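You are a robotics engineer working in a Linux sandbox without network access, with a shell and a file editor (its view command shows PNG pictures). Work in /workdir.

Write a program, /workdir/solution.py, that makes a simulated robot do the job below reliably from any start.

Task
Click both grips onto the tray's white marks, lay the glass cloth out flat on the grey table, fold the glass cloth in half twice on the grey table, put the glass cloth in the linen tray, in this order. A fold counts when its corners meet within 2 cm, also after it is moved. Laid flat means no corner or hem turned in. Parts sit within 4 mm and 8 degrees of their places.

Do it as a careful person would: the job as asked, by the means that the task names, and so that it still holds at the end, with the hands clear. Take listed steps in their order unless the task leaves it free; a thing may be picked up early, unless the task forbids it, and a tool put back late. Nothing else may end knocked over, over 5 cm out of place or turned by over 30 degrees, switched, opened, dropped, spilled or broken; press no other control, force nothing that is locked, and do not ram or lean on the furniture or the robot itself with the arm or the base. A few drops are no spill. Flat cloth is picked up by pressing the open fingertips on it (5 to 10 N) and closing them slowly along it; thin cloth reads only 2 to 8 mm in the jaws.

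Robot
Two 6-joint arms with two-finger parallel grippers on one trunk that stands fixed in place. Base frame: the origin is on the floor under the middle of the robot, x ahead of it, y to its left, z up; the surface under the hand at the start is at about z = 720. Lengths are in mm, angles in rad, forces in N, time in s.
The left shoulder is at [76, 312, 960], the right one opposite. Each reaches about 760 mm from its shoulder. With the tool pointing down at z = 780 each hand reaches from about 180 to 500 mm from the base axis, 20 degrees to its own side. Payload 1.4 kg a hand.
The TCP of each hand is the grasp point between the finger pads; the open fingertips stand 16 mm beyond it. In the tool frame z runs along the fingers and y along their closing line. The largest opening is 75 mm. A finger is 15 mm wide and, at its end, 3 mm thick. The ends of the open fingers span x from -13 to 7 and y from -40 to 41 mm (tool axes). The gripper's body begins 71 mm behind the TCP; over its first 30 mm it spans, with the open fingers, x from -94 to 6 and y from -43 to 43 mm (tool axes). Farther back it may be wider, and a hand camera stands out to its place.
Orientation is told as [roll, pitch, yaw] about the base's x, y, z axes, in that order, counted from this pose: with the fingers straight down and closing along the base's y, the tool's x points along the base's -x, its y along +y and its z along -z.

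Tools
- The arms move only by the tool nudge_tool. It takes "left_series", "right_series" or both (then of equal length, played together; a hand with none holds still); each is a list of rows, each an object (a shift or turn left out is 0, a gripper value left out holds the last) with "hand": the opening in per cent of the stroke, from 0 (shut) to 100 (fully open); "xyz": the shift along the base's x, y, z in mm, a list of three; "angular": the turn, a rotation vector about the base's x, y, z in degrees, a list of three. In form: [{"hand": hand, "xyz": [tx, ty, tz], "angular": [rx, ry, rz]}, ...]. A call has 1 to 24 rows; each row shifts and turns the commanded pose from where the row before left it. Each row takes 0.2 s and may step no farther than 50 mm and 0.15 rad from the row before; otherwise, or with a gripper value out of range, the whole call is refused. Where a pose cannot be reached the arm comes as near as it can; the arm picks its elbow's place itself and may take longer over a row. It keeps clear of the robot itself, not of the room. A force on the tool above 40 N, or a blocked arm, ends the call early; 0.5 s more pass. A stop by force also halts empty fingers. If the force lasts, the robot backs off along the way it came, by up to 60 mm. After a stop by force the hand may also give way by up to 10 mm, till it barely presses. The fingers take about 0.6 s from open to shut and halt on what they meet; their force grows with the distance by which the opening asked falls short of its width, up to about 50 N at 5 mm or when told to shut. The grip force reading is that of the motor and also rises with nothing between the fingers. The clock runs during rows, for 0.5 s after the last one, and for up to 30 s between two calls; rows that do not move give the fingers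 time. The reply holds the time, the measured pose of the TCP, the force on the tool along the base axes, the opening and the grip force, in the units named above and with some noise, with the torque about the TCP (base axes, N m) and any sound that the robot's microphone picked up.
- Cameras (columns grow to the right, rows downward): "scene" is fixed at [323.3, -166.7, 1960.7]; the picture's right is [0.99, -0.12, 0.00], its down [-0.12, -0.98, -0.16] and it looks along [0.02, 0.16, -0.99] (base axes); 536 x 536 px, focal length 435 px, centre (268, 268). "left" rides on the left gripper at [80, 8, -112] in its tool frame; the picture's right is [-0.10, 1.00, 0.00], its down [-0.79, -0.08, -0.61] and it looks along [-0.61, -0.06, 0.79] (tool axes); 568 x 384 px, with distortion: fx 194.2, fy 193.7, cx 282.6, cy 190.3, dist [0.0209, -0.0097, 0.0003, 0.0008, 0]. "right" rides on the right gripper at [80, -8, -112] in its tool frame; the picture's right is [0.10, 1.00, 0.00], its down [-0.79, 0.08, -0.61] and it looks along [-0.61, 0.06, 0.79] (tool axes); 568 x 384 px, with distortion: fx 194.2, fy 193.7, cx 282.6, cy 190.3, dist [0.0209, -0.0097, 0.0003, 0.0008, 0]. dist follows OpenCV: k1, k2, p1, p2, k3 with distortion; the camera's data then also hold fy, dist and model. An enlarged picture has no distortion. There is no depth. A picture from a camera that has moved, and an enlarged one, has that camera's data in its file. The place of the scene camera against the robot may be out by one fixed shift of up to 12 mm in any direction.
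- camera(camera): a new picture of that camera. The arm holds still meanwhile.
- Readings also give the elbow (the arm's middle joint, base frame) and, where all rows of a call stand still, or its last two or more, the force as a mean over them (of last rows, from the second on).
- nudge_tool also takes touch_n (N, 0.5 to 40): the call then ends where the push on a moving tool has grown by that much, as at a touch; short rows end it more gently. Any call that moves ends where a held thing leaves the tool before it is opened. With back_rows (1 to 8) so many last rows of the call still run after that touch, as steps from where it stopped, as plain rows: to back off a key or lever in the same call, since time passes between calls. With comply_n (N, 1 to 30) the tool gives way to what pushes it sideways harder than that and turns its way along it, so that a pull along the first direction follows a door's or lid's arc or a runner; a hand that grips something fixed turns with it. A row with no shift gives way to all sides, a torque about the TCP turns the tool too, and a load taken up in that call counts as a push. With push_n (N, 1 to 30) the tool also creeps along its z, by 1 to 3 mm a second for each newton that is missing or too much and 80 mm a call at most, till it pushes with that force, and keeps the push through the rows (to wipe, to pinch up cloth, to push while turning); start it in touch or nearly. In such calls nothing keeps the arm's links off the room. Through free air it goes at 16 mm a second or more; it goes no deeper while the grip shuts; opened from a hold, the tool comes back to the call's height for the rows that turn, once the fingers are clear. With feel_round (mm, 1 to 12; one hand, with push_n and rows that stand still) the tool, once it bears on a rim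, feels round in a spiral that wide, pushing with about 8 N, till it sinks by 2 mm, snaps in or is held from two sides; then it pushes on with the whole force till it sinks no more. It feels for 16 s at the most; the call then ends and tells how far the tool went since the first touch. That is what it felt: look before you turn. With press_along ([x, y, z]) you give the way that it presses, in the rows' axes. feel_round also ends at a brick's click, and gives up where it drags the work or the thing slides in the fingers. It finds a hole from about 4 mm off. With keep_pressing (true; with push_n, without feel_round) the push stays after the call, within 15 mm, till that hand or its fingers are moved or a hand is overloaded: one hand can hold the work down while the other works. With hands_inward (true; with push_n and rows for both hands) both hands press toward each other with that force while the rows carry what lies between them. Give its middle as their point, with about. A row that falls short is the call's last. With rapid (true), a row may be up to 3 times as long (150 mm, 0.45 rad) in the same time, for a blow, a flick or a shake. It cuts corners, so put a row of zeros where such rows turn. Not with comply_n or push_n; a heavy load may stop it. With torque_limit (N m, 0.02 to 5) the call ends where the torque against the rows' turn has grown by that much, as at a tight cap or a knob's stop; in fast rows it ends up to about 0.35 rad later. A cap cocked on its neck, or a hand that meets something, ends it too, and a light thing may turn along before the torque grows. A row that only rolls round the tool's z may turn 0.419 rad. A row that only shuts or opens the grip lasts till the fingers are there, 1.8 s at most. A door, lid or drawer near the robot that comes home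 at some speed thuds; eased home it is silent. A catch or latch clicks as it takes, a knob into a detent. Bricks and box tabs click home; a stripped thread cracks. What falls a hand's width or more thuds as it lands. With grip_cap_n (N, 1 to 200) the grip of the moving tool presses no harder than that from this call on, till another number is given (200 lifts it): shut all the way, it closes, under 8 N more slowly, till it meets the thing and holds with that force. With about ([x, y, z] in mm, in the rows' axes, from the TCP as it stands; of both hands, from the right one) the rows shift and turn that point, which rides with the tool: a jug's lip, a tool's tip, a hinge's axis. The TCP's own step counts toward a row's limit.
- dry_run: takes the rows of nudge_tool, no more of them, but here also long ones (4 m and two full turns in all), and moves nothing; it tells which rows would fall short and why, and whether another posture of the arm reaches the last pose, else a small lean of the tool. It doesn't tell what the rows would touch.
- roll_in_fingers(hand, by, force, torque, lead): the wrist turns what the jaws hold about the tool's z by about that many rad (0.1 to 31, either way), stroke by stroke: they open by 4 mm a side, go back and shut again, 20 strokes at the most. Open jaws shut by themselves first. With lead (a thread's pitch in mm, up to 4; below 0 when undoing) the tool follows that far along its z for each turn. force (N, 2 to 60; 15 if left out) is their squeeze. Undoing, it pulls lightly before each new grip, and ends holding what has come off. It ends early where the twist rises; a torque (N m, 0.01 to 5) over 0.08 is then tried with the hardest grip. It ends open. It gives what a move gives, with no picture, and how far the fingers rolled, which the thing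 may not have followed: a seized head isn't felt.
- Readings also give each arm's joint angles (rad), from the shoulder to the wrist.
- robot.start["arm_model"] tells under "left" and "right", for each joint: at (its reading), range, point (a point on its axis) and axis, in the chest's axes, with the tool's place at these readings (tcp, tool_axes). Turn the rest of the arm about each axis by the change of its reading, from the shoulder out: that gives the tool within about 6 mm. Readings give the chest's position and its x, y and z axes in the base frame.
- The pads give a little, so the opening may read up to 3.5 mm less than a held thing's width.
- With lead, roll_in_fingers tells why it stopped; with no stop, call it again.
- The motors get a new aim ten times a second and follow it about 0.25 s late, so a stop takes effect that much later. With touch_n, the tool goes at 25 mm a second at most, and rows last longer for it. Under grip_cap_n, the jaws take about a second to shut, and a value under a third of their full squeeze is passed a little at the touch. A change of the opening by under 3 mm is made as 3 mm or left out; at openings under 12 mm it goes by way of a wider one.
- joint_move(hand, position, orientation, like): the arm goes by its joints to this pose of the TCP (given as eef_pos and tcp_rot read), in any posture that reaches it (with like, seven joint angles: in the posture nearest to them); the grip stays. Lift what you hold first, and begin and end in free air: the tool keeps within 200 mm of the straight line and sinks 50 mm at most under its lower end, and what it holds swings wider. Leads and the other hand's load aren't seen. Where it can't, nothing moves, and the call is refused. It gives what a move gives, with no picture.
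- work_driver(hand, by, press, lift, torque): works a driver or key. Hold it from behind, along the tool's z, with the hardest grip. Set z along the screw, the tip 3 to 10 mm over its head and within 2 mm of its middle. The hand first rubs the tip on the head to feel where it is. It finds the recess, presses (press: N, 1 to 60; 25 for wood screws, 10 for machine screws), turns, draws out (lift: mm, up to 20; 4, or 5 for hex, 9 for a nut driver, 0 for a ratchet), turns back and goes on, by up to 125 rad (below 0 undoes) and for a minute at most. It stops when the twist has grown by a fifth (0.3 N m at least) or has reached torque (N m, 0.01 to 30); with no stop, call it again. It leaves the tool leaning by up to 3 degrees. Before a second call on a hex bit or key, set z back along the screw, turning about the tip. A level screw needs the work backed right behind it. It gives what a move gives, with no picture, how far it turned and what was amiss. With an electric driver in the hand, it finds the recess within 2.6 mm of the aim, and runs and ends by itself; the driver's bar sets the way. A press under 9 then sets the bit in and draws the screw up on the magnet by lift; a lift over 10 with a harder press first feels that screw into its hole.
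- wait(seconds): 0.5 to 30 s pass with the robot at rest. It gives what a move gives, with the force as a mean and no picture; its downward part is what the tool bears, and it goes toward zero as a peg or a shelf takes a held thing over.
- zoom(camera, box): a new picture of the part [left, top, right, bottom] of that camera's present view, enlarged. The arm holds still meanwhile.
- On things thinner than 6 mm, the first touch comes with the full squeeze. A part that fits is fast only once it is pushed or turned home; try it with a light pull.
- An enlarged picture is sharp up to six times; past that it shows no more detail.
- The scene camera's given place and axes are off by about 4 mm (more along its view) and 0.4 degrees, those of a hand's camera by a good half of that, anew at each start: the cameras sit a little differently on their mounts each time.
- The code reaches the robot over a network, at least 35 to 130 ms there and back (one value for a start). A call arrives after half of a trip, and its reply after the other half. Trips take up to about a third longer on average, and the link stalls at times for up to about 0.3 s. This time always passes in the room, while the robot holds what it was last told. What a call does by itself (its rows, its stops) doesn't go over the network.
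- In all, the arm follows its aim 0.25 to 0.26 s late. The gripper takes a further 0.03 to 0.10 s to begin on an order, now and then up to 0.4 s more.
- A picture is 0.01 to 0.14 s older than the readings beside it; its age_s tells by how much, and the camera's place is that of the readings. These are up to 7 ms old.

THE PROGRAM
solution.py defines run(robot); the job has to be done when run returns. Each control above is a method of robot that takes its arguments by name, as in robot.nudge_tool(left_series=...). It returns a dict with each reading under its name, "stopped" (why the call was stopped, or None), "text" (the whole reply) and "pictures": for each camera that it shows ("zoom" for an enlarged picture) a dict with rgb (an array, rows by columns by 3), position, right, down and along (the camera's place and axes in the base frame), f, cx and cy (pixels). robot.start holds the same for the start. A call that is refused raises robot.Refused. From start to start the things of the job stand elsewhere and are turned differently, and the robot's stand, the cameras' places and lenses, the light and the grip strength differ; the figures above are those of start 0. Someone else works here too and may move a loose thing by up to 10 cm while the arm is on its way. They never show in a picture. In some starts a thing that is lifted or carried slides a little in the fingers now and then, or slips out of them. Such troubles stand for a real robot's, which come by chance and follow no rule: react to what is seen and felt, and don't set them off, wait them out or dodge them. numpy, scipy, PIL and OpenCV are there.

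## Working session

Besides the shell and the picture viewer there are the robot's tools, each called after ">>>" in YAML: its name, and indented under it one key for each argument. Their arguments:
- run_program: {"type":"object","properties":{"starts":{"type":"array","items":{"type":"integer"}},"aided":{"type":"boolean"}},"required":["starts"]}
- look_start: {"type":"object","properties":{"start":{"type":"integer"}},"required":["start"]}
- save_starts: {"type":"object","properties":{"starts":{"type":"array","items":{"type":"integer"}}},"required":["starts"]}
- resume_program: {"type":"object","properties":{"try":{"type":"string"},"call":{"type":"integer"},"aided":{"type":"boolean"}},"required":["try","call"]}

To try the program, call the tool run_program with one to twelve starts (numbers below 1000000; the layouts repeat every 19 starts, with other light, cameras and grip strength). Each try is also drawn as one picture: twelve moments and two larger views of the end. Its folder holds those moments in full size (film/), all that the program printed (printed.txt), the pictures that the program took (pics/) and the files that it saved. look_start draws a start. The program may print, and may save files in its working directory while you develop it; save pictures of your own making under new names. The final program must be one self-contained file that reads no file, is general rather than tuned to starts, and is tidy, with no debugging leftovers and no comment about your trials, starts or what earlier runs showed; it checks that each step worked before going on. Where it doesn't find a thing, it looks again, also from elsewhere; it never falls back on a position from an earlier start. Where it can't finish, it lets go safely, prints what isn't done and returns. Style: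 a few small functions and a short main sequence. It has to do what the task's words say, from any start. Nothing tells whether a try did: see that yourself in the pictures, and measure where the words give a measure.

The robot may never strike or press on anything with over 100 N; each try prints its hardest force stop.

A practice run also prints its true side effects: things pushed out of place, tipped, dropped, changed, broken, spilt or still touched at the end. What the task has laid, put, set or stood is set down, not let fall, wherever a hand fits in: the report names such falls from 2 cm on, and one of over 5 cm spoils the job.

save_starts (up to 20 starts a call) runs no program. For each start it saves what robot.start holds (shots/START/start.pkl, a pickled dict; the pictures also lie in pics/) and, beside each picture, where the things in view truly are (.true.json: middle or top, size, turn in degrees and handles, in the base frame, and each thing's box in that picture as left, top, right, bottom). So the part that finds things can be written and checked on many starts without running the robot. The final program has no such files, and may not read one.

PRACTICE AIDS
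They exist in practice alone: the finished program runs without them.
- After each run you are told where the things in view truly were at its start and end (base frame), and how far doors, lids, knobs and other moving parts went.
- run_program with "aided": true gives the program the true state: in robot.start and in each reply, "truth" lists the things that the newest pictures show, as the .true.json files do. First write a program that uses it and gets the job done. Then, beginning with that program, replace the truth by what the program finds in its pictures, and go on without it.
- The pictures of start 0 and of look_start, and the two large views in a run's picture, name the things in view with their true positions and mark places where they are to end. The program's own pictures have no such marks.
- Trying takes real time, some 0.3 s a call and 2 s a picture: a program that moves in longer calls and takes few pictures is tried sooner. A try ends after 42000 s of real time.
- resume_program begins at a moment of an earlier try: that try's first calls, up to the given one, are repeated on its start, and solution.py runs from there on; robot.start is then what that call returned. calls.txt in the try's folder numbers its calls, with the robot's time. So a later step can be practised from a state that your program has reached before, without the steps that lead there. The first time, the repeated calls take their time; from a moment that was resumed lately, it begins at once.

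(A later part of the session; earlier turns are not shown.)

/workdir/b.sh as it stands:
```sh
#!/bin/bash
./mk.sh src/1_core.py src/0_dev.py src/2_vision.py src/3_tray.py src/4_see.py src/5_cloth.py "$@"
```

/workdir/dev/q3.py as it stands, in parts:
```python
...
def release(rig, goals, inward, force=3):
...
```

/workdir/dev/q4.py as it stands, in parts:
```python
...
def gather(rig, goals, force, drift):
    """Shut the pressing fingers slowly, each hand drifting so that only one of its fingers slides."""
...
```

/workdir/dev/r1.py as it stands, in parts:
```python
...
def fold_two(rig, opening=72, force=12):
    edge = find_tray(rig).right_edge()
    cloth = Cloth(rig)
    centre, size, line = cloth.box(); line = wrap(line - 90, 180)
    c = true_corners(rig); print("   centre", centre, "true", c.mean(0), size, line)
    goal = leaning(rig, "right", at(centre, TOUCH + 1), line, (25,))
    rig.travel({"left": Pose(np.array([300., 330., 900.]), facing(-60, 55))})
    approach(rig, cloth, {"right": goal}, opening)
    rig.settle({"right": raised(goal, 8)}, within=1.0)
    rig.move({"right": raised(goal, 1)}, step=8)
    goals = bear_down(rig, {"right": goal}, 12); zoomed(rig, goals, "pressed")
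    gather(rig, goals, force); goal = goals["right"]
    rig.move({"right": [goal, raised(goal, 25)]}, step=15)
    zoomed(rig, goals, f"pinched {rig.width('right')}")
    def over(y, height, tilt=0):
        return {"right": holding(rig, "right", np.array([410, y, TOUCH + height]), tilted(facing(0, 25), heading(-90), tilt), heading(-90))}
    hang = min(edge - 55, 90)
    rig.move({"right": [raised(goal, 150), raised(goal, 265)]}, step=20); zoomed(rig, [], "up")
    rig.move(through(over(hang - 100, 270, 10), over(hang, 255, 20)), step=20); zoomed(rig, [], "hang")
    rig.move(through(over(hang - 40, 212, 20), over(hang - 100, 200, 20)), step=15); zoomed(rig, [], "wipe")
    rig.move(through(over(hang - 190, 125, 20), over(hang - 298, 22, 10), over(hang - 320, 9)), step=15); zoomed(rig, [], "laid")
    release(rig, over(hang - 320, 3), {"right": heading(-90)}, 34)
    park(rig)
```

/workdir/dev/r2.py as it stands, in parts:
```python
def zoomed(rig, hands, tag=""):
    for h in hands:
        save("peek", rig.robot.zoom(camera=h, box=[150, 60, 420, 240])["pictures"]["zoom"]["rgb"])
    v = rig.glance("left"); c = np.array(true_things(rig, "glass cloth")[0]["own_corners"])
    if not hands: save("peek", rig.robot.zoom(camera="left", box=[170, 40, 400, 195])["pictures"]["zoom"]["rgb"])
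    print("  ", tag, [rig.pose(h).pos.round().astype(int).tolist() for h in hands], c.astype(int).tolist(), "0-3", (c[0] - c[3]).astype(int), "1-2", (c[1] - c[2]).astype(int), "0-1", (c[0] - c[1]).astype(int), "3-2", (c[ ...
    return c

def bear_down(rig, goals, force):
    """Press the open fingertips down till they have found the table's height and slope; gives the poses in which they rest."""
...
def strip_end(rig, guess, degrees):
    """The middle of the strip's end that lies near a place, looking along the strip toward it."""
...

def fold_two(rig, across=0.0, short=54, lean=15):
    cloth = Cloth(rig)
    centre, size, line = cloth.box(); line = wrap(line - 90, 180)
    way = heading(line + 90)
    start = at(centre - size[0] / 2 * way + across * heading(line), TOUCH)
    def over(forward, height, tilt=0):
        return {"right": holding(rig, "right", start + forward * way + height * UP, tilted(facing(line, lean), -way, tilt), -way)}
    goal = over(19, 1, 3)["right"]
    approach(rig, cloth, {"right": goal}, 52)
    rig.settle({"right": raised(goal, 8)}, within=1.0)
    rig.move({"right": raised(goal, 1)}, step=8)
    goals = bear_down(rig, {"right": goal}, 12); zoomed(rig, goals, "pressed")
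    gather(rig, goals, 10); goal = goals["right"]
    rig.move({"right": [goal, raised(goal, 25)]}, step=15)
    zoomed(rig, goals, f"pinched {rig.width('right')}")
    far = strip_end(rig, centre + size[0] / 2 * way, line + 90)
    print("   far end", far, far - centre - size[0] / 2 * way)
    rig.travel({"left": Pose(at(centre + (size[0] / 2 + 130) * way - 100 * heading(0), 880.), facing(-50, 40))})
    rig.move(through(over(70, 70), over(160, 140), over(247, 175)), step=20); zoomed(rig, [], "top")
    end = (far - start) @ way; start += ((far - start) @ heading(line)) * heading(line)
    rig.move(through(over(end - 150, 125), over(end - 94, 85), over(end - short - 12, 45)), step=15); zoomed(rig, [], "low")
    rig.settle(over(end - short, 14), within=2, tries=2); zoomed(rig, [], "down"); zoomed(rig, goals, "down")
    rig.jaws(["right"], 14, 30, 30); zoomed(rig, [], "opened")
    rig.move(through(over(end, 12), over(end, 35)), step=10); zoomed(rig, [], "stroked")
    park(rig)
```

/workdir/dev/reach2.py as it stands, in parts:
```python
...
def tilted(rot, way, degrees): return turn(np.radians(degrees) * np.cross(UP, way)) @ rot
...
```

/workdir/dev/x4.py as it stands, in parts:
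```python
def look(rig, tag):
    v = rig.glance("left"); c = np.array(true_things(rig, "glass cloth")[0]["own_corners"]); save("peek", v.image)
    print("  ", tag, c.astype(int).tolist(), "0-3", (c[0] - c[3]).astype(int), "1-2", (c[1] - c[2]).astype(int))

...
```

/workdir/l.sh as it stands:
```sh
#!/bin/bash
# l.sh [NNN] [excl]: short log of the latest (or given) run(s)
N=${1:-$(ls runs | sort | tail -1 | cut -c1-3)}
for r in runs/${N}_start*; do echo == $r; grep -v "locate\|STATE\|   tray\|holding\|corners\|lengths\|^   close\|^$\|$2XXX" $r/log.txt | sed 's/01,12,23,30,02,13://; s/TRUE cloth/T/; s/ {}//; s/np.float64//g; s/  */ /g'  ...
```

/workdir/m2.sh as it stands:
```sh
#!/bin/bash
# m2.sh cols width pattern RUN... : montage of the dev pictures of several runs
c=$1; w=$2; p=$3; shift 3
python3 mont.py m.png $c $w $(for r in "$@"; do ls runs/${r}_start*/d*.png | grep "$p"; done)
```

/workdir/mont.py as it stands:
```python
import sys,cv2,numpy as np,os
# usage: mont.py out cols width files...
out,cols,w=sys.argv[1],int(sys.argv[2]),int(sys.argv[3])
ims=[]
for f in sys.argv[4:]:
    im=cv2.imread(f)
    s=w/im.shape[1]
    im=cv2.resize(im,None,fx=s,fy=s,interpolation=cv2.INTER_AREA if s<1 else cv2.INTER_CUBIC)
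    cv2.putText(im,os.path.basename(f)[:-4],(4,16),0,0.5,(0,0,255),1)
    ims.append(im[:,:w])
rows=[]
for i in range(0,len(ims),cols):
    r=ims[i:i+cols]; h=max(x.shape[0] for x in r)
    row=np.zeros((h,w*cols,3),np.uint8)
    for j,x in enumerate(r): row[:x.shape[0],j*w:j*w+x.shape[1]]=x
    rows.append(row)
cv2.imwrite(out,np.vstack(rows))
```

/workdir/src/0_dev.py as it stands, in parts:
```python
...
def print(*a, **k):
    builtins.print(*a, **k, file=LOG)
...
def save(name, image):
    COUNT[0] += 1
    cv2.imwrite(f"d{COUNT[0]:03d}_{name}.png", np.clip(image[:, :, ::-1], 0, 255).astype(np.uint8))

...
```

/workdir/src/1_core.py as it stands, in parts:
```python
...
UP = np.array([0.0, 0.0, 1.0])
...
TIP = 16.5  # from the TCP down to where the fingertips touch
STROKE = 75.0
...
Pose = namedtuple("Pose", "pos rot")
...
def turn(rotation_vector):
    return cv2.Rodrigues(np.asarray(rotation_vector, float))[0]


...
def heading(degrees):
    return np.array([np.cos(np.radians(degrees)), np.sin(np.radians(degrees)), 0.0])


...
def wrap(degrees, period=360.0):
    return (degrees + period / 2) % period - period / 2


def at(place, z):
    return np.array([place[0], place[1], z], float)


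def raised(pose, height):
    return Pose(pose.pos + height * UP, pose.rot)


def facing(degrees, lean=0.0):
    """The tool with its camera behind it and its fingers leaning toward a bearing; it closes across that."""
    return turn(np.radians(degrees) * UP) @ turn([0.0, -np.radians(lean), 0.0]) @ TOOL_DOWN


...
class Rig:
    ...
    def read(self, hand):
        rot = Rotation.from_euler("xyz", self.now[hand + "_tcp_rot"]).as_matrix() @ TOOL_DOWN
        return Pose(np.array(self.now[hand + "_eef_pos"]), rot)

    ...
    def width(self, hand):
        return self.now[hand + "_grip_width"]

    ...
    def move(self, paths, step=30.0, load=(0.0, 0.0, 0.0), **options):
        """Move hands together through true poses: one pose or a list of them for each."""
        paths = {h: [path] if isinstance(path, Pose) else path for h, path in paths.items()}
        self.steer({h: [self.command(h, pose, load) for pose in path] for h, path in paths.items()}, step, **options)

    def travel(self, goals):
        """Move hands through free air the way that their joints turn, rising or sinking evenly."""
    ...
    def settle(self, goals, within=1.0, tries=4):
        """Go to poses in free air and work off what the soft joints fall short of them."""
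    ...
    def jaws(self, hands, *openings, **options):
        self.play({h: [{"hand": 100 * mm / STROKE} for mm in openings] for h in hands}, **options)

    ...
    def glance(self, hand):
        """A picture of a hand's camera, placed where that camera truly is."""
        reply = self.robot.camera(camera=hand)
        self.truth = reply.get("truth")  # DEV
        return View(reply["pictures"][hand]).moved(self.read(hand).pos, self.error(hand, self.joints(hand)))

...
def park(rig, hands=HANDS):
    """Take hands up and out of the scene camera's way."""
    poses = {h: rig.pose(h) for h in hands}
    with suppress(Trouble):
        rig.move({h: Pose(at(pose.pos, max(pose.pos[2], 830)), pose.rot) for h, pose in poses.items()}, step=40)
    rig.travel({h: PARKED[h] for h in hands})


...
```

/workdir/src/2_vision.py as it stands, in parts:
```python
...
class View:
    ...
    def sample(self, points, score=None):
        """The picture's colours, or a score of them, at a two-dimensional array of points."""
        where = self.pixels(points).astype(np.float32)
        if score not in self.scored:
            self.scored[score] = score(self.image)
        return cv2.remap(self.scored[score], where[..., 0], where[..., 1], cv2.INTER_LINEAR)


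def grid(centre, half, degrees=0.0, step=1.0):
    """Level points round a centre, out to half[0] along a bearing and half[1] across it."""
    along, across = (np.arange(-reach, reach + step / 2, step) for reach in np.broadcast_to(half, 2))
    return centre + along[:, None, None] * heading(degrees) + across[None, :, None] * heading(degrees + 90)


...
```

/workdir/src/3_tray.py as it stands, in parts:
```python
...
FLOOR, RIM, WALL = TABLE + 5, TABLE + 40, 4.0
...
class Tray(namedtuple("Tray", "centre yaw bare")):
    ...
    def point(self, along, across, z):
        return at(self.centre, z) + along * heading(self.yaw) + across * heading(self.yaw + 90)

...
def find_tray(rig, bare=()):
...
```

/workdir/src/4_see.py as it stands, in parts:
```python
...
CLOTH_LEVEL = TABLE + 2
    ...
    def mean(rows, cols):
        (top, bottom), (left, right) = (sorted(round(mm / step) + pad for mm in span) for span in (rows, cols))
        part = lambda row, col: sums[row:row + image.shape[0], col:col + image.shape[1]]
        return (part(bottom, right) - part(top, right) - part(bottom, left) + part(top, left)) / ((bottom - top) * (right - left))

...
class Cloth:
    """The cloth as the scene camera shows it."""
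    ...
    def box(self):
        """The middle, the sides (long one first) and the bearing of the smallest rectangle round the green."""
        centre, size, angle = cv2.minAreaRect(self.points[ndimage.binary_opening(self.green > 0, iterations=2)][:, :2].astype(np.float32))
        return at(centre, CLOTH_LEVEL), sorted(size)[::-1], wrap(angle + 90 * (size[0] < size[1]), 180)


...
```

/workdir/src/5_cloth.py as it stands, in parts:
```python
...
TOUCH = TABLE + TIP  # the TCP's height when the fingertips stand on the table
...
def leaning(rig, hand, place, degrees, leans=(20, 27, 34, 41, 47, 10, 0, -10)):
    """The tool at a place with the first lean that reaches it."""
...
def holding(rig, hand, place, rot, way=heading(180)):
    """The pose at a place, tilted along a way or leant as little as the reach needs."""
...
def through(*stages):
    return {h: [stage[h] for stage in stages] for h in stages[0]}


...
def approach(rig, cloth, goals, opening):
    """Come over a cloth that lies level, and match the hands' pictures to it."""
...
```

View /workdir/m.png

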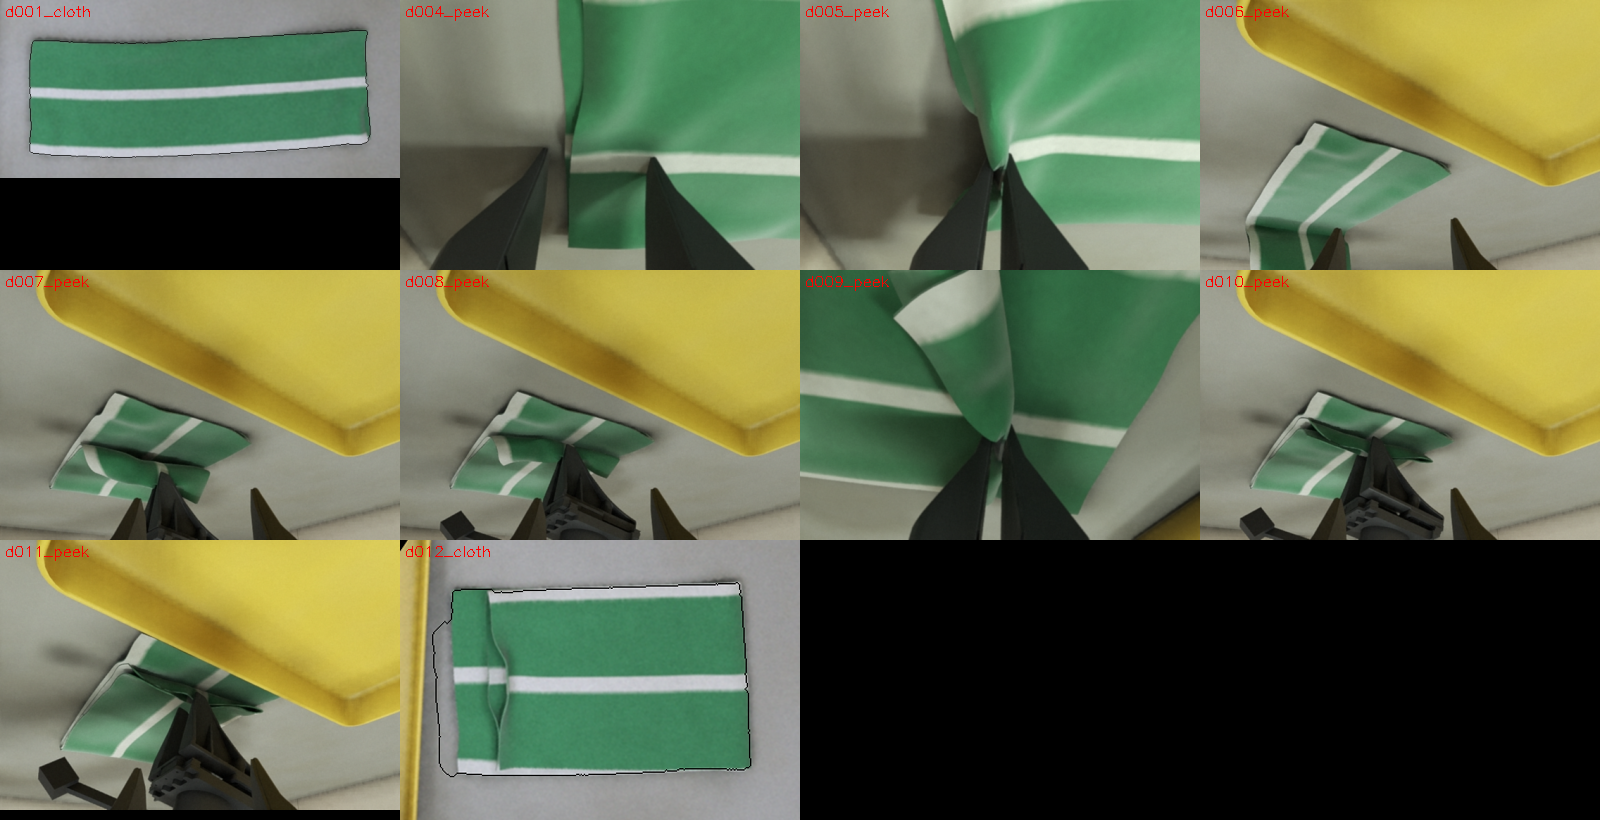

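```bash
cd /workdir
python3 - <<'E'
s = open("dev/r2.py").read()
s = s[:s.index("    rig.move(through(over(end - 150")]
s += '''    rig.move(through(over(end - 150, 125)), step=15)
    forward = end - 90
    for _ in range(4):
        rig.move(over(forward, 60), step=15)
        points = grid(at(far - size[0] / 2 * way, CLOTH_LEVEL + 4), (60, 70), line - 90)
        views = rig.look(points[60, 70], 300), rig.glance("right")
        save("peek", views[0].image); save("peek", views[1].image)
        greens = [v.sample(points, greenness) > 0 for v in views]
        lasts = [(len(g) - 1 - g[::-1].argmax(0) - 60.0) for g in greens]
        print("   at", round(forward - end), "fold", lasts[0][::14], lasts[1][::14]); zoomed(rig, [], "low")
        excess = np.median(lasts[1][-50:]) - loop
        if excess < 2: break
        forward += min(1.8 * excess, 30)
    rig.move(over(forward + 6, 18), step=12); zoomed(rig, [], "down")
    rig.jaws(["right"], 14, 30, 40); zoomed(rig, [], "opened")
    rig.move(through(over(forward + 12, 35), over(forward + 12, 70)), step=10); zoomed(rig, [], "risen")
    park(rig)
    print("   fold", strip_end(rig, far - size[0] / 2 * way, line - 90) - far + size[0] / 2 * way)
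'''
s = s.replace("short=54", "loop=0")
open("dev/r2.py", "w").write(s)
E
./x4.py r2 "lambda rig: fold_two(rig)" 076_start12:-1 077_start3:-1 078_start9:-1
```

```text
076_start12 resume at ['215', '247.7', 's', 'nudge_tool']
077_start3 resume at ['239', '267.1', 's', 'nudge_tool']
078_start9 resume at ['265', '342.3', 's', 'nudge_tool']
built
```

>>> resume_program:
  try: "077_start3"
  call: 239
  aided: true

```text
start 3: the program ran to its end; ended at 312 s after 57 calls; force stops 0; side effects: none; picture: runs/083_start3/film.png
truly, at the start (base frame, mm): linen tray middle [454.0, 299.0, 740.0], turned -93.0 degrees; tray grip middle [405.0, 321.0, 736.0], turned -93.0 degrees; tray grip middle [503.0, 276.0, 736.0], turned -93.0 degrees; glass cloth middle [489.0, -218.0, 738.0], its own corners [[434.0, -104.0, 721.0], [576.0, -128.0, 721.0], [482.0, -250.0, 743.0], [325.0, -310.0, 722.0]], 30% lying open; grey table top [597.0, -11.0, 720.0], turned -90.0 degrees; linen tray top [454.0, 299.0, 725.0], turned -3.0 degrees
truly, at the end (base frame, mm): linen tray middle [441.0, 304.0, 740.0], turned -93.0 degrees; tray grip middle [278.0, 311.0, 759.0], turned -93.0 degrees; tray grip middle [604.0, 296.0, 759.0], turned -93.0 degrees; glass cloth middle [439.0, -33.0, 723.0], its own corners [[356.0, 100.0, 723.0], [361.0, 97.0, 721.0], [367.0, 62.0, 741.0], [361.0, 67.0, 729.0]], 28% lying open; grey table top [597.0, -11.0, 720.0], turned -90.0 degrees; linen tray top [441.0, 304.0, 725.0], turned -3.0 degrees
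```

```bash
cd /workdir && W=260 ./l.sh; ./m2.sh 5 320 "peek\|cloth" 083
```

```text
== runs/083_start3
 T [[359, 110, 723], [364, 107, 721], [378, -387, 721], [378, -381, 729]] 0.5 734.0 [ 6.2 494.2 10. 491.4 497.4 488.3]
 felt [((-1.9), (0.97))] [14.9]
 felt [((0.0), (0.72))] [16.7]
 felt [((0.3), (0.41))] [15.2]
 pressed [[456, -366, 737]] [[359, 110, 723], [364, 107, 721], [378, -387, 721], [378, -381, 729]] 0-3 [-19 491 -6] 1-2 [-14 494 0] 0-1 [-5 3 2] 3-2 [0 6 8]
 pinched 4.5 [[454, -363, 756]] [[356, 100, 723], [361, 97, 721], [389, -394, 721], [395, -389, 725]] 0-3 [-39 489 -2] 1-2 [-28 491 0] 0-1 [-5 3 2] 3-2 [6 5 4]
 end [-78 75] [-15 -10 -9 -8 -8 -8 -9 -9 -10 -11 -11 -9]
 far end [442.5 97.2 722. ] [ 0.3 -10. 0. ]
 top [] [[356, 100, 723], [361, 97, 721], [452, -192, 871], [437, -198, 881]] 0-3 [ -81 298 -158] 1-2 [ -91 289 -150] 0-1 [-5 3 2] 3-2 [-15 -6 10]
 at -90 fold [60. 60. 14. 14. 60. 13. 12. 12. 12. 11. 60.] [-27. 6. 6. 6. 60. -6. 3. 3. 3. 2. 1.]
 low [] [[356, 100, 723], [361, 97, 721], [424, -41, 743], [414, -46, 756]] 0-3 [-58 146 -33] 1-2 [-63 138 -22] 0-1 [-5 3 2] 3-2 [-10 -5 13]
 at -85 fold [60. 14. 14. 14. 60. 13. 12. 12. 11. 11. 60.] [-56. 6. 6. 6. 60. -6. 3. 3. 3. 2. 1.]
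 low [] [[356, 100, 723], [361, 97, 721], [423, -35, 742], [413, -41, 758]] 0-3 [-57 141 -35] 1-2 [-62 132 -21] 0-1 [-5 3 2] 3-2 [-10 -6 16]
 at -79 fold [14. 14. 14. 14. 60. 13. 12. 11. 11. 10. 60.] [-49. 7. 7. 7. 60. 2. 3. 2. 1. 1. -2.]
 low [] [[356, 100, 723], [361, 97, 721], [420, -29, 741], [411, -35, 757]] 0-3 [-55 135 -34] 1-2 [-59 126 -20] 0-1 [-5 3 2] 3-2 [-9 -6 16]
 down [] [[356, 100, 723], [361, 97, 721], [397, -27, 725], [393, -19, 733]] 0-3 [-37 119 -10] 1-2 [-36 124 -4] 0-1 [-5 3 2] 3-2 [-4 8 8]
 opened [] [[356, 100, 723], [361, 97, 721], [372, 11, 740], [364, 61, 737]] 0-3 [ -8 39 -14] 1-2 [-11 86 -19] 0-1 [-5 3 2] 3-2 [-8 50 -3]
 risen [] [[356, 100, 723], [361, 97, 721], [367, 62, 741], [361, 67, 729]] 0-3 [-5 33 -6] 1-2 [ -6 35 -20] 0-1 [-5 3 2] 3-2 [ -6 5 -12]
 end [-88 67] [16 16 15 15 16 16 15 14 13 13 12 12]
 fold [ 0.5 -14. 0. ]
 T [[356, 100, 723], [361, 97, 721], [367, 62, 741], [361, 67, 729]] 0.28 741.0 [ 6.2 40.8 14.3 33.9 43.5 31. ]
 box (array([441.1, -35.1, 722. ]), [273.7999572753906, 158.3398895263672], 88.49256896972656)
```

View /workdir/m.png

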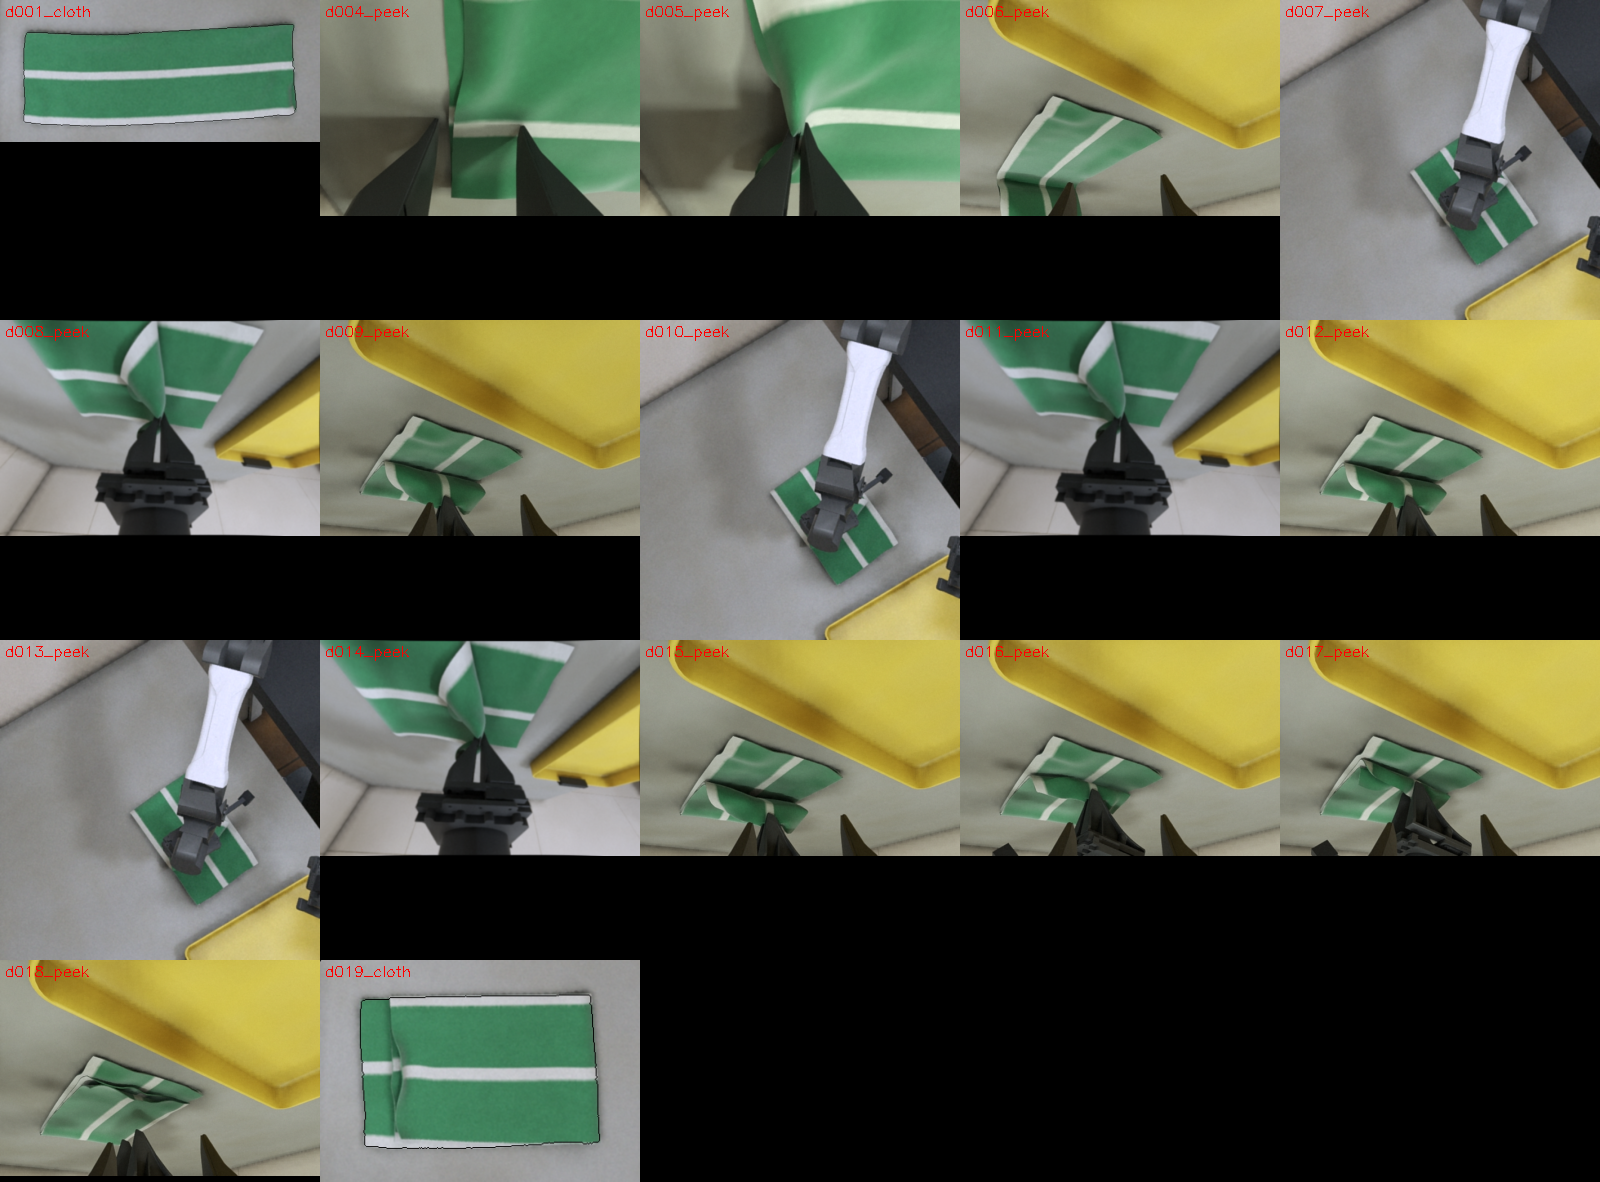

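```bash
cd /workdir && python3 - <<'E'
s = open("dev/r2.py").read()
s = s.replace("def fold_two(rig, across=0.0, loop=0, lean=15):", "def fold_two(rig, across=0.0, loop=0, lean=15, inner=41, opening=52, roll=2.4, back=0):")
s = s.replace("over(19, 1, 3)", "over(inner - opening / 2, 1, roll)").replace('{"right": goal}, 52)', '{"right": goal}, opening)')
a = s.index("    rig.move(through(over(end - 150"); b = s.index("    rig.move(over(forward + 6, 18)")
s = s[:a] + '''    rig.move(through(over(end - 150, 125, back)), step=15)
    forward = end - 66
    for _ in range(5):
        rig.move(over(forward, 60, back), step=15)
        points = grid(at(far - size[0] / 2 * way, CLOTH_LEVEL + 4), (50, 70), line - 90)
        views = rig.look(points[50, 70], 120), rig.glance("right")
        greens = [v.sample(points, greenness) > 0 for v in views]
        lasts = [(len(g) - 1 - g[::-1].argmax(0) - 50.0)[g[:10].mean(0) > 0.8] for g in greens]
        ends = views[1].sample(grid(at(far, CLOTH_LEVEL), (40, 70), line + 90), greenness) > 0
        ends = (len(ends) - 1 - ends[::-1].argmax(0) - 40.0)[ends[:10].mean(0) > 0.8]
        print("   at", round(forward - end), "fold", lasts[0][::14], lasts[1][::14], "end", ends[::14])
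        excess = np.percentile(lasts[0], 60) - loop
        if excess < 2.5: break
        forward += np.clip(1.5 * excess, 7, 30)
    save("peek", views[1].image); zoomed(rig, [], "low")
''' + s[b:]
s = s.replace("over(forward + 6, 18)", "over(forward + 6, 18, back)").replace("over(forward + 12, 35), over(forward + 12, 70)", "over(forward + 12, 35, back), over(forward + 12, 70, back)")
s = s.replace('zoomed(rig, [], "top")', 'zoomed(rig, [], "top"); save("peek", rig.glance("right").image)')
s = s.replace('''c.astype(int).tolist(), "0-3"''', '''"c0", c[0].astype(int), "0-3"''')
open("dev/r2.py", "w").write(s)
E
./x4.py r2 "lambda rig: fold_two(rig, across=10, loop=1)" 076_start12:-1 077_start3:-1 078_start9:-1
```

```text
076_start12 resume at ['215', '247.7', 's', 'nudge_tool']
077_start3 resume at ['239', '267.1', 's', 'nudge_tool']
078_start9 resume at ['265', '342.3', 's', 'nudge_tool']
built
```

>>> resume_program:
  try: "077_start3"
  call: 239
  aided: true

```text
start 3: the program ran to its end; ended at 316 s after 49 calls; force stops 0; side effects: none; picture: runs/084_start3/film.png
truly, at the start (base frame, mm): linen tray middle [454.0, 299.0, 740.0], turned -93.0 degrees; tray grip middle [405.0, 321.0, 736.0], turned -93.0 degrees; tray grip middle [503.0, 276.0, 736.0], turned -93.0 degrees; glass cloth middle [489.0, -218.0, 738.0], its own corners [[434.0, -104.0, 721.0], [576.0, -128.0, 721.0], [482.0, -250.0, 743.0], [325.0, -310.0, 722.0]], 30% lying open; grey table top [597.0, -11.0, 720.0], turned -90.0 degrees; linen tray top [454.0, 299.0, 725.0], turned -3.0 degrees
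truly, at the end (base frame, mm): linen tray middle [441.0, 304.0, 740.0], turned -93.0 degrees; tray grip middle [278.0, 311.0, 759.0], turned -93.0 degrees; tray grip middle [604.0, 296.0, 759.0], turned -93.0 degrees; glass cloth middle [436.0, -30.0, 724.0], its own corners [[357.0, 95.0, 723.0], [362.0, 92.0, 721.0], [350.0, 69.0, 736.0], [351.0, 74.0, 731.0]], 26% lying open; grey table top [597.0, -11.0, 720.0], turned -90.0 degrees; linen tray top [441.0, 304.0, 725.0], turned -3.0 degrees
```

>>> resume_program:
  try: "078_start9"
  call: 265
  aided: true

```text
start 9: the program ran to its end; ended at 387 s after 49 calls; force stops 0; side effects: none; picture: runs/085_start9/film.png
truly, at the start (base frame, mm): linen tray middle [505.0, 218.0, 740.0], turned -92.0 degrees; tray grip middle [456.0, 240.0, 736.0], turned -92.0 degrees; tray grip middle [555.0, 196.0, 736.0], turned -92.0 degrees; glass cloth middle [539.0, -318.0, 738.0], its own corners [[484.0, -204.0, 721.0], [626.0, -228.0, 721.0], [532.0, -350.0, 743.0], [375.0, -410.0, 722.0]], 30% lying open; grey table top [647.0, -111.0, 720.0], turned -90.0 degrees; linen tray top [505.0, 218.0, 725.0], turned -2.0 degrees
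truly, at the end (base frame, mm): linen tray middle [504.0, 224.0, 740.0], turned -91.0 degrees; tray grip middle [341.0, 228.0, 759.0], turned -92.0 degrees; tray grip middle [667.0, 220.0, 759.0], turned -92.0 degrees; glass cloth middle [452.0, -97.0, 724.0], its own corners [[370.0, 19.0, 722.0], [381.0, 25.0, 721.0], [373.0, 10.0, 733.0], [369.0, 16.0, 731.0]], 26% lying open; grey table top [647.0, -111.0, 720.0], turned -90.0 degrees; linen tray top [504.0, 224.0, 725.0], turned -1.0 degrees
```

>>> resume_program:
  try: "076_start12"
  call: 215
  aided: true

```text
start 12: the program ran to its end; ended at 287 s after 49 calls; force stops 0; side effects: none; picture: runs/086_start12/film.png
truly, at the start (base frame, mm): linen tray middle [499.0, 259.0, 740.0], turned -95.0 degrees; tray grip middle [451.0, 283.0, 736.0], turned -95.0 degrees; tray grip middle [547.0, 234.0, 736.0], turned -95.0 degrees; glass cloth middle [539.0, -268.0, 738.0], its own corners [[484.0, -154.0, 721.0], [626.0, -178.0, 721.0], [532.0, -300.0, 743.0], [375.0, -360.0, 722.0]], 30% lying open; grey table top [647.0, -61.0, 720.0], turned -90.0 degrees; linen tray top [499.0, 259.0, 725.0], turned -5.0 degrees
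truly, at the end (base frame, mm): linen tray middle [490.0, 266.0, 740.0], turned -94.0 degrees; tray grip middle [328.0, 278.0, 759.0], turned -95.0 degrees; tray grip middle [653.0, 253.0, 759.0], turned -94.0 degrees; glass cloth middle [440.0, -75.0, 724.0], its own corners [[366.0, 56.0, 721.0], [377.0, 54.0, 721.0], [380.0, -44.0, 728.0], [371.0, -28.0, 738.0]], 27% lying open; grey table top [647.0, -61.0, 720.0], turned -90.0 degrees; linen tray top [490.0, 266.0, 725.0], turned -4.0 degrees
```

```bash
cd /workdir && for r in 084 085 086; do W=220 ./l.sh $r "felt\|pressed"; done; python3 mont.py m.png 6 270 $(for r in 084 085 086; do ls runs/${r}_*/d00[4579]_peek.png runs/${r}_*/d012_peek.png; ls runs/${r}_*/d*cloth.png | tail -1; done)
```

```text
== runs/084_start3
 T [[359, 110, 723], [364, 107, 721], [378, -387, 721], [378, -381, 729]] 0.5 734.0 [ 6.2 494.2 10. 491.4 497.4 488.3]
 pressed [[466, -373, 737]] c0 [359 110 723] 0-3 [-19 491 -6] 1-2 [-14 494 0] 0-1 [-5 3 2] 3-2 [0 6 8]
 pinched 6.7 [[464, -369, 760]] c0 [357 93 723] 0-3 [-26 485 -7] 1-2 [-25 489 0] 0-1 [-5 1 2] 3-2 [-4 5 9]
 end [-79 73] [-23 -16 -15 -14 -14 -14 -15 -15 -16 -17 -17 -15]
 far end [442.6 92.2 722. ] [ 0.5 -15. 0. ]
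 top [] c0 [357 93 723] 0-3 [ -42 280 -156] 1-2 [ -61 278 -142] 0-1 [-5 1 2] 3-2 [-24 -1 16]
 at -66 fold [ 2. 1. 0. 0. -1. -1.] [-41. 4. 4. 3. -17. 1. 0. -1. -1.] end [ 13. 13. 13. 12. 12. 12. 12. 10. 10. -29.]
 low [] c0 [357 93 723] 0-3 [-12 107 -46] 1-2 [-19 106 -25] 0-1 [-5 1 2] 3-2 [-12 0 23]
 down [] c0 [357 93 723] 0-3 [ -9 92 -15] 1-2 [-11 100 -7] 0-1 [-5 1 2] 3-2 [-7 9 10]
 opened [] c0 [357 94 723] 0-3 [ 4 29 -18] 1-2 [ 2 81 -7] 0-1 [-5 2 2] 3-2 [-7 54 13]
 risen [] c0 [357 95 723] 0-3 [ 6 21 -8] 1-2 [ 12 23 -15] 0-1 [-5 3 2] 3-2 [ 1 5 -5]
 end [-90 65] [4 4 4 4 4 3 2 2 2 1 1 0]
 fold [ 0.1 -3. 0. ]
 T [[357, 95, 723], [362, 92, 721], [350, 69, 736], [351, 74, 731]] 0.26 740.0 [ 6.2 30. 7.1 23.3 29.9 23.3]
 box (array([441.4, -33.5, 722. ]), [254.4042510986328, 175.1813201904297], -87.61405611038208)
== runs/085_start9
 T [[371, 33, 723], [383, 39, 721], [388, -457, 721], [382, -454, 727]] 0.5 738.0 [ 13.6 496. 9. 487.1 490.3 493. ]
 pressed [[461, -443, 738]] c0 [371 33 723] 0-3 [-11 487 -4] 1-2 [ -5 496 0] 0-1 [-12 -6 2] 3-2 [-6 3 6]
 pinched 6.0 [[457, -436, 756]] c0 [370 19 724] 0-3 [-16 485 -1] 1-2 [-12 493 0] 0-1 [-11 -6 3] 3-2 [-7 2 4]
 end [-76 73] [-14 -13 -13 -12 -13 -13 -13 -14 -14 -15 -15 -14]
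 far end [447.2 27.8 722. ] [ 0.1 -13. 0. ]
 top [] c0 [370 19 724] 0-3 [ -32 287 -156] 1-2 [ -30 293 -154] 0-1 [-11 -6 3] 3-2 [-9 0 5]
 at -66 fold [13. 12. 12. 12. 9. 11. 11. 10. 10.] [-18. -1. -1. -1. -4. -1. -1. -1. -1.] end [15. 13. 12. 11. 11. 10. 10. 9. 8. 8.]
 at -50 fold [-2. -2. -2. -3. -6. -3. -3. -4. -4.] [-35. -12. -13. -14. -16. -16. -17. -18. -18.] end [12. 11. 11. 10. 10. 9. 8. 8.]
 low [] c0 [370 19 724] 0-3 [ -8 86 -46] 1-2 [ -3 92 -42] 0-1 [-11 -6 3] 3-2 [-6 0 7]
 down [] c0 [370 19 723] 0-3 [ -2 64 -10] 1-2 [ 3 73 -7] 0-1 [-11 -5 2] 3-2 [-6 4 5]
 opened [] c0 [370 19 723] 0-3 [ 0 8 -15] 1-2 [ 2 73 -8] 0-1 [-11 -6 2] 3-2 [-9 59 9]
 risen [] c0 [370 19 722] 0-3 [ 1 3 -9] 1-2 [ 8 15 -12] 0-1 [-11 -6 1] 3-2 [-4 6 -2]
 end [-86 81] [-3 -1 -1 -1 -1 -2 -6 -2 -2 -2 -3 -3]
 fold [-0. 2. 0.]
 T [[370, 19, 722], [381, 25, 721], [373, 10, 733], [369, 16, 731]] 0.26 741.0 [12.6 20.8 7.5 9.5 14.5 18. ]
 box (array([446.1, -96.3, 722. ]), [249.65647888183594, 169.45587158203125], -89.20427644252777)
== runs/086_start12
 T [[366, 74, 721], [377, 72, 721], [357, -424, 721], [358, -416, 732]] 0.51 735.0 [ 11.2 496.4 13.6 490.2 498.1 488.5]
 pressed [[447, -396, 738]] c0 [366 74 721] 0-3 [ 8 490 -11] 1-2 [ 20 496 0] 0-1 [-11 2 0] 3-2 [ 1 8 11]
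 pinched 4.3 [[446, -393, 758]] c0 [366 56 721] 0-3 [ 3 491 -9] 1-2 [ 9 495 0] 0-1 [-10 2 0] 3-2 [-4 6 9]
 end [-78 72] [-27 -20 -19 -18 -18 -18 -18 -18 -18 -18 -18 -18]
 far end [451.6 73.4 722. ] [ -0.5 -18. 0. ]
 top [] c0 [366 56 721] 0-3 [ -30 280 -152] 1-2 [ -44 278 -135] 0-1 [-10 2 0] 3-2 [-24 0 17]
 at -66 fold [-2. -2. -2. -2. -2. -2. -3. -3. -3.] [-39. 2. 5. 4. -18. 2. 1. 0. 0.] end [3. 2. 1. 2. 1. 2. 2. 1. 1.]
 low [] c0 [366 56 721] 0-3 [-17 109 -41] 1-2 [-24 108 -19] 0-1 [-10 2 0] 3-2 [-17 1 22]
 down [] c0 [366 56 721] 0-3 [ -7 86 -17] 1-2 [-6 99 -6] 0-1 [-10 2 0] 3-2 [-9 15 11]
 opened [] c0 [366 56 721] 0-3 [ -5 84 -17] 1-2 [-5 98 -6] 0-1 [-10 2 0] 3-2 [-10 16 11]
 risen [] c0 [366 56 721] 0-3 [ -5 84 -17] 1-2 [-3 98 -7] 0-1 [-11 2 0] 3-2 [-9 16 10]
 end [-88 81] [-2 0 0 0 0 0 -1 -1 -1 -1 -1 -1]
 fold [0. 1. 0.]
 T [[366, 56, 721], [377, 54, 721], [380, -44, 728], [371, -28, 738]] 0.27 749.0 [ 11.2 98.3 20.9 85.8 101.2 84. ]
 box (array([444.9, -51.8, 722. ]), [252.79208374023438, 171.1009979248047], 87.08915710449219)
```

View /workdir/m.png

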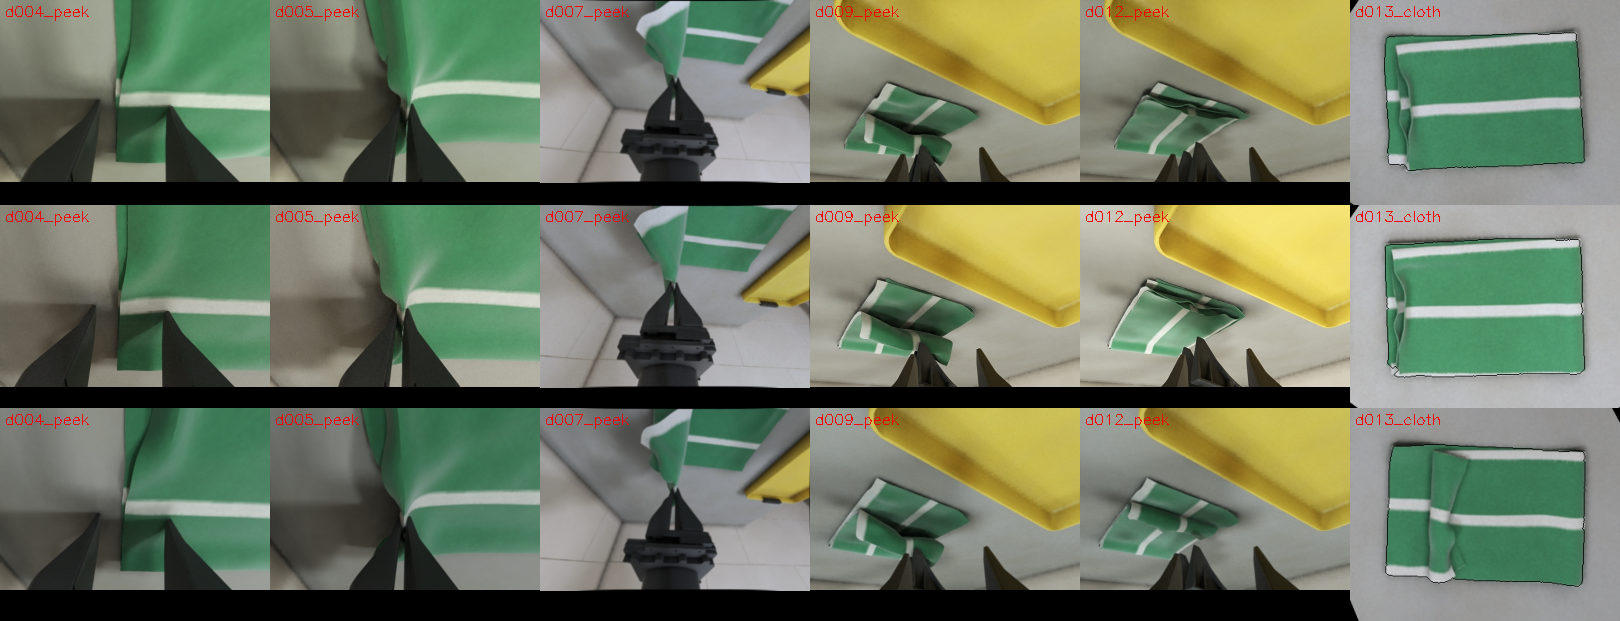

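```bash
cd /workdir
python3 - <<'E'
s = open("dev/r2.py").read()
s = s.replace("start += ((far - start) @ heading(line)) * heading(line)", "start += ((far - start) @ heading(line) + across) * heading(line)")
s = s.replace('''    rig.move(through(over(forward + 12, 35, back), over(forward + 12, 70, back)), step=10)''', '''    rig.move(through(over(forward + 6 + stroke, 16, back), over(forward + 12 + stroke, 35, back), over(forward + 12 + stroke, 70, back)), step=10)''')
s = s.replace("back=0):", "back=0, stroke=35):").replace('14, 30, 40)', '14, 30, 30)').replace('; zoomed(rig, [], "top"); save("peek", rig.glance("right").image)', '').replace('; zoomed(rig, [], "down")', '').replace('"fold", lasts[0][::14], lasts[1][::14], "end", ends[::14]', '"fold", lasts[0][::20]').replace('save("peek", views[1].image); zoomed(rig, [], "low")', 'zoomed(rig, [], "low")')
s += '''
def stow(rig, across=0.0, inner=66, lean=(10, 0, 20)):
    tray, cloth = find_tray(rig), Cloth(rig)
    centre, size, line = cloth.box(); line = wrap(line - 90, 180)
    way = heading(line + 90)
    end = strip_end(rig, centre + size[0] / 2 * way, line + 90)
    goal = leaning(rig, "left", at(end - (inner - STROKE / 2) * way + across * heading(line), TOUCH + 2), line, lean)
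    upright, goal = goal.rot, Pose(goal.pos, tilted(goal.rot, way, 3.5))
    rig.travel({"right": Pose(np.array([340.0, -335.0, 1020.0]), facing(0, 28))})
    approach(rig, cloth, {"left": goal}, STROKE)
    rig.settle({"left": raised(goal, 9)}, within=1.0)
    rig.move({"left": raised(goal, 1)}, step=8)
    goals = bear_down(rig, {"left": goal}, 13); zoomed(rig, goals, "pressed")
    gather(rig, goals, 13); goal = goals["left"]
    rig.move({"left": [goal, raised(goal, 25)]}, step=15)
    zoomed(rig, goals, f"pinched {rig.width('left')}")
    def carried(place, degrees, tilt):
        return holding(rig, "left", place, tilted(turn(np.radians(degrees - line) * UP) @ upright, heading(degrees + 90), tilt), heading(degrees + 90))
    def over(along, height, tilt):
        return carried(tray.point(along, across, FLOOR + TIP + height), tray.yaw + 90, tilt)
    rig.move({"left": [carried(goal.pos - 35 * way + 100 * UP, line, 5), carried(goal.pos - 100 * way + 265 * UP, line, 25)]}, step=20); zoomed(rig, [], "up")
    rig.move({"left": [carried(at((goal.pos + tray.point(60, 0, 0)) / 2, TOUCH + 285), 45, 25), over(60, 275, 25), over(125, 255, 25)]}, step=20); zoomed(rig, [], "hang")
    rig.move({"left": [over(120, 200, 20), over(82, 170, 15), over(-48, 30, 0), over(-78, 10, -4)]}, step=15); zoomed(rig, [], "laid")
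    release(rig, {"left": over(-78, 3, -4)}, {"left": -heading(tray.yaw)}, 28)
'''
open("dev/r2.py", "w").write(s)
E
./x4.py r2 "lambda rig: (fold_two(rig, across=32, loop=-3, inner=45), stow(rig, -15))" 076_start12:-1 077_start3:-1 078_start9:-1
```

```text
076_start12 resume at ['215', '247.7', 's', 'nudge_tool']
077_start3 resume at ['239', '267.1', 's', 'nudge_tool']
078_start9 resume at ['265', '342.3', 's', 'nudge_tool']
built
```

>>> resume_program:
  try: "077_start3"
  call: 239
  aided: true

```text
start 3: the program ran to its end; ended at 366 s after 92 calls; force stops 0; side effects: none; picture: runs/087_start3/film.png
truly, at the start (base frame, mm): linen tray middle [454.0, 299.0, 740.0], turned -93.0 degrees; tray grip middle [405.0, 321.0, 736.0], turned -93.0 degrees; tray grip middle [503.0, 276.0, 736.0], turned -93.0 degrees; glass cloth middle [489.0, -218.0, 738.0], its own corners [[434.0, -104.0, 721.0], [576.0, -128.0, 721.0], [482.0, -250.0, 743.0], [325.0, -310.0, 722.0]], 30% lying open; grey table top [597.0, -11.0, 720.0], turned -90.0 degrees; linen tray top [454.0, 299.0, 725.0], turned -3.0 degrees
truly, at the end (base frame, mm): linen tray middle [441.0, 304.0, 740.0], turned -93.0 degrees; tray grip middle [278.0, 311.0, 759.0], turned -93.0 degrees; tray grip middle [604.0, 296.0, 759.0], turned -93.0 degrees; glass cloth middle [450.0, 316.0, 732.0], its own corners [[335.0, 233.0, 726.0], [377.0, 276.0, 726.0], [333.0, 236.0, 731.0], [333.0, 238.0, 726.0]], 24% lying open; grey table top [597.0, -11.0, 720.0], turned -90.0 degrees; linen tray top [441.0, 304.0, 725.0], turned -3.0 degrees
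```

>>> resume_program:
  try: "076_start12"
  call: 215
  aided: true

```text
start 12: the program ran to its end; ended at 344 s after 86 calls; force stops 0; side effects: none; picture: runs/088_start12/film.png
truly, at the start (base frame, mm): linen tray middle [499.0, 259.0, 740.0], turned -95.0 degrees; tray grip middle [451.0, 283.0, 736.0], turned -95.0 degrees; tray grip middle [547.0, 234.0, 736.0], turned -95.0 degrees; glass cloth middle [539.0, -268.0, 738.0], its own corners [[484.0, -154.0, 721.0], [626.0, -178.0, 721.0], [532.0, -300.0, 743.0], [375.0, -360.0, 722.0]], 30% lying open; grey table top [647.0, -61.0, 720.0], turned -90.0 degrees; linen tray top [499.0, 259.0, 725.0], turned -5.0 degrees
truly, at the end (base frame, mm): linen tray middle [490.0, 266.0, 740.0], turned -94.0 degrees; tray grip middle [328.0, 278.0, 759.0], turned -95.0 degrees; tray grip middle [653.0, 253.0, 759.0], turned -94.0 degrees; glass cloth middle [495.0, 263.0, 731.0], its own corners [[367.0, 198.0, 726.0], [379.0, 206.0, 726.0], [440.0, 211.0, 740.0], [367.0, 205.0, 730.0]], 25% lying open; grey table top [647.0, -61.0, 720.0], turned -90.0 degrees; linen tray top [490.0, 266.0, 725.0], turned -4.0 degrees
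```

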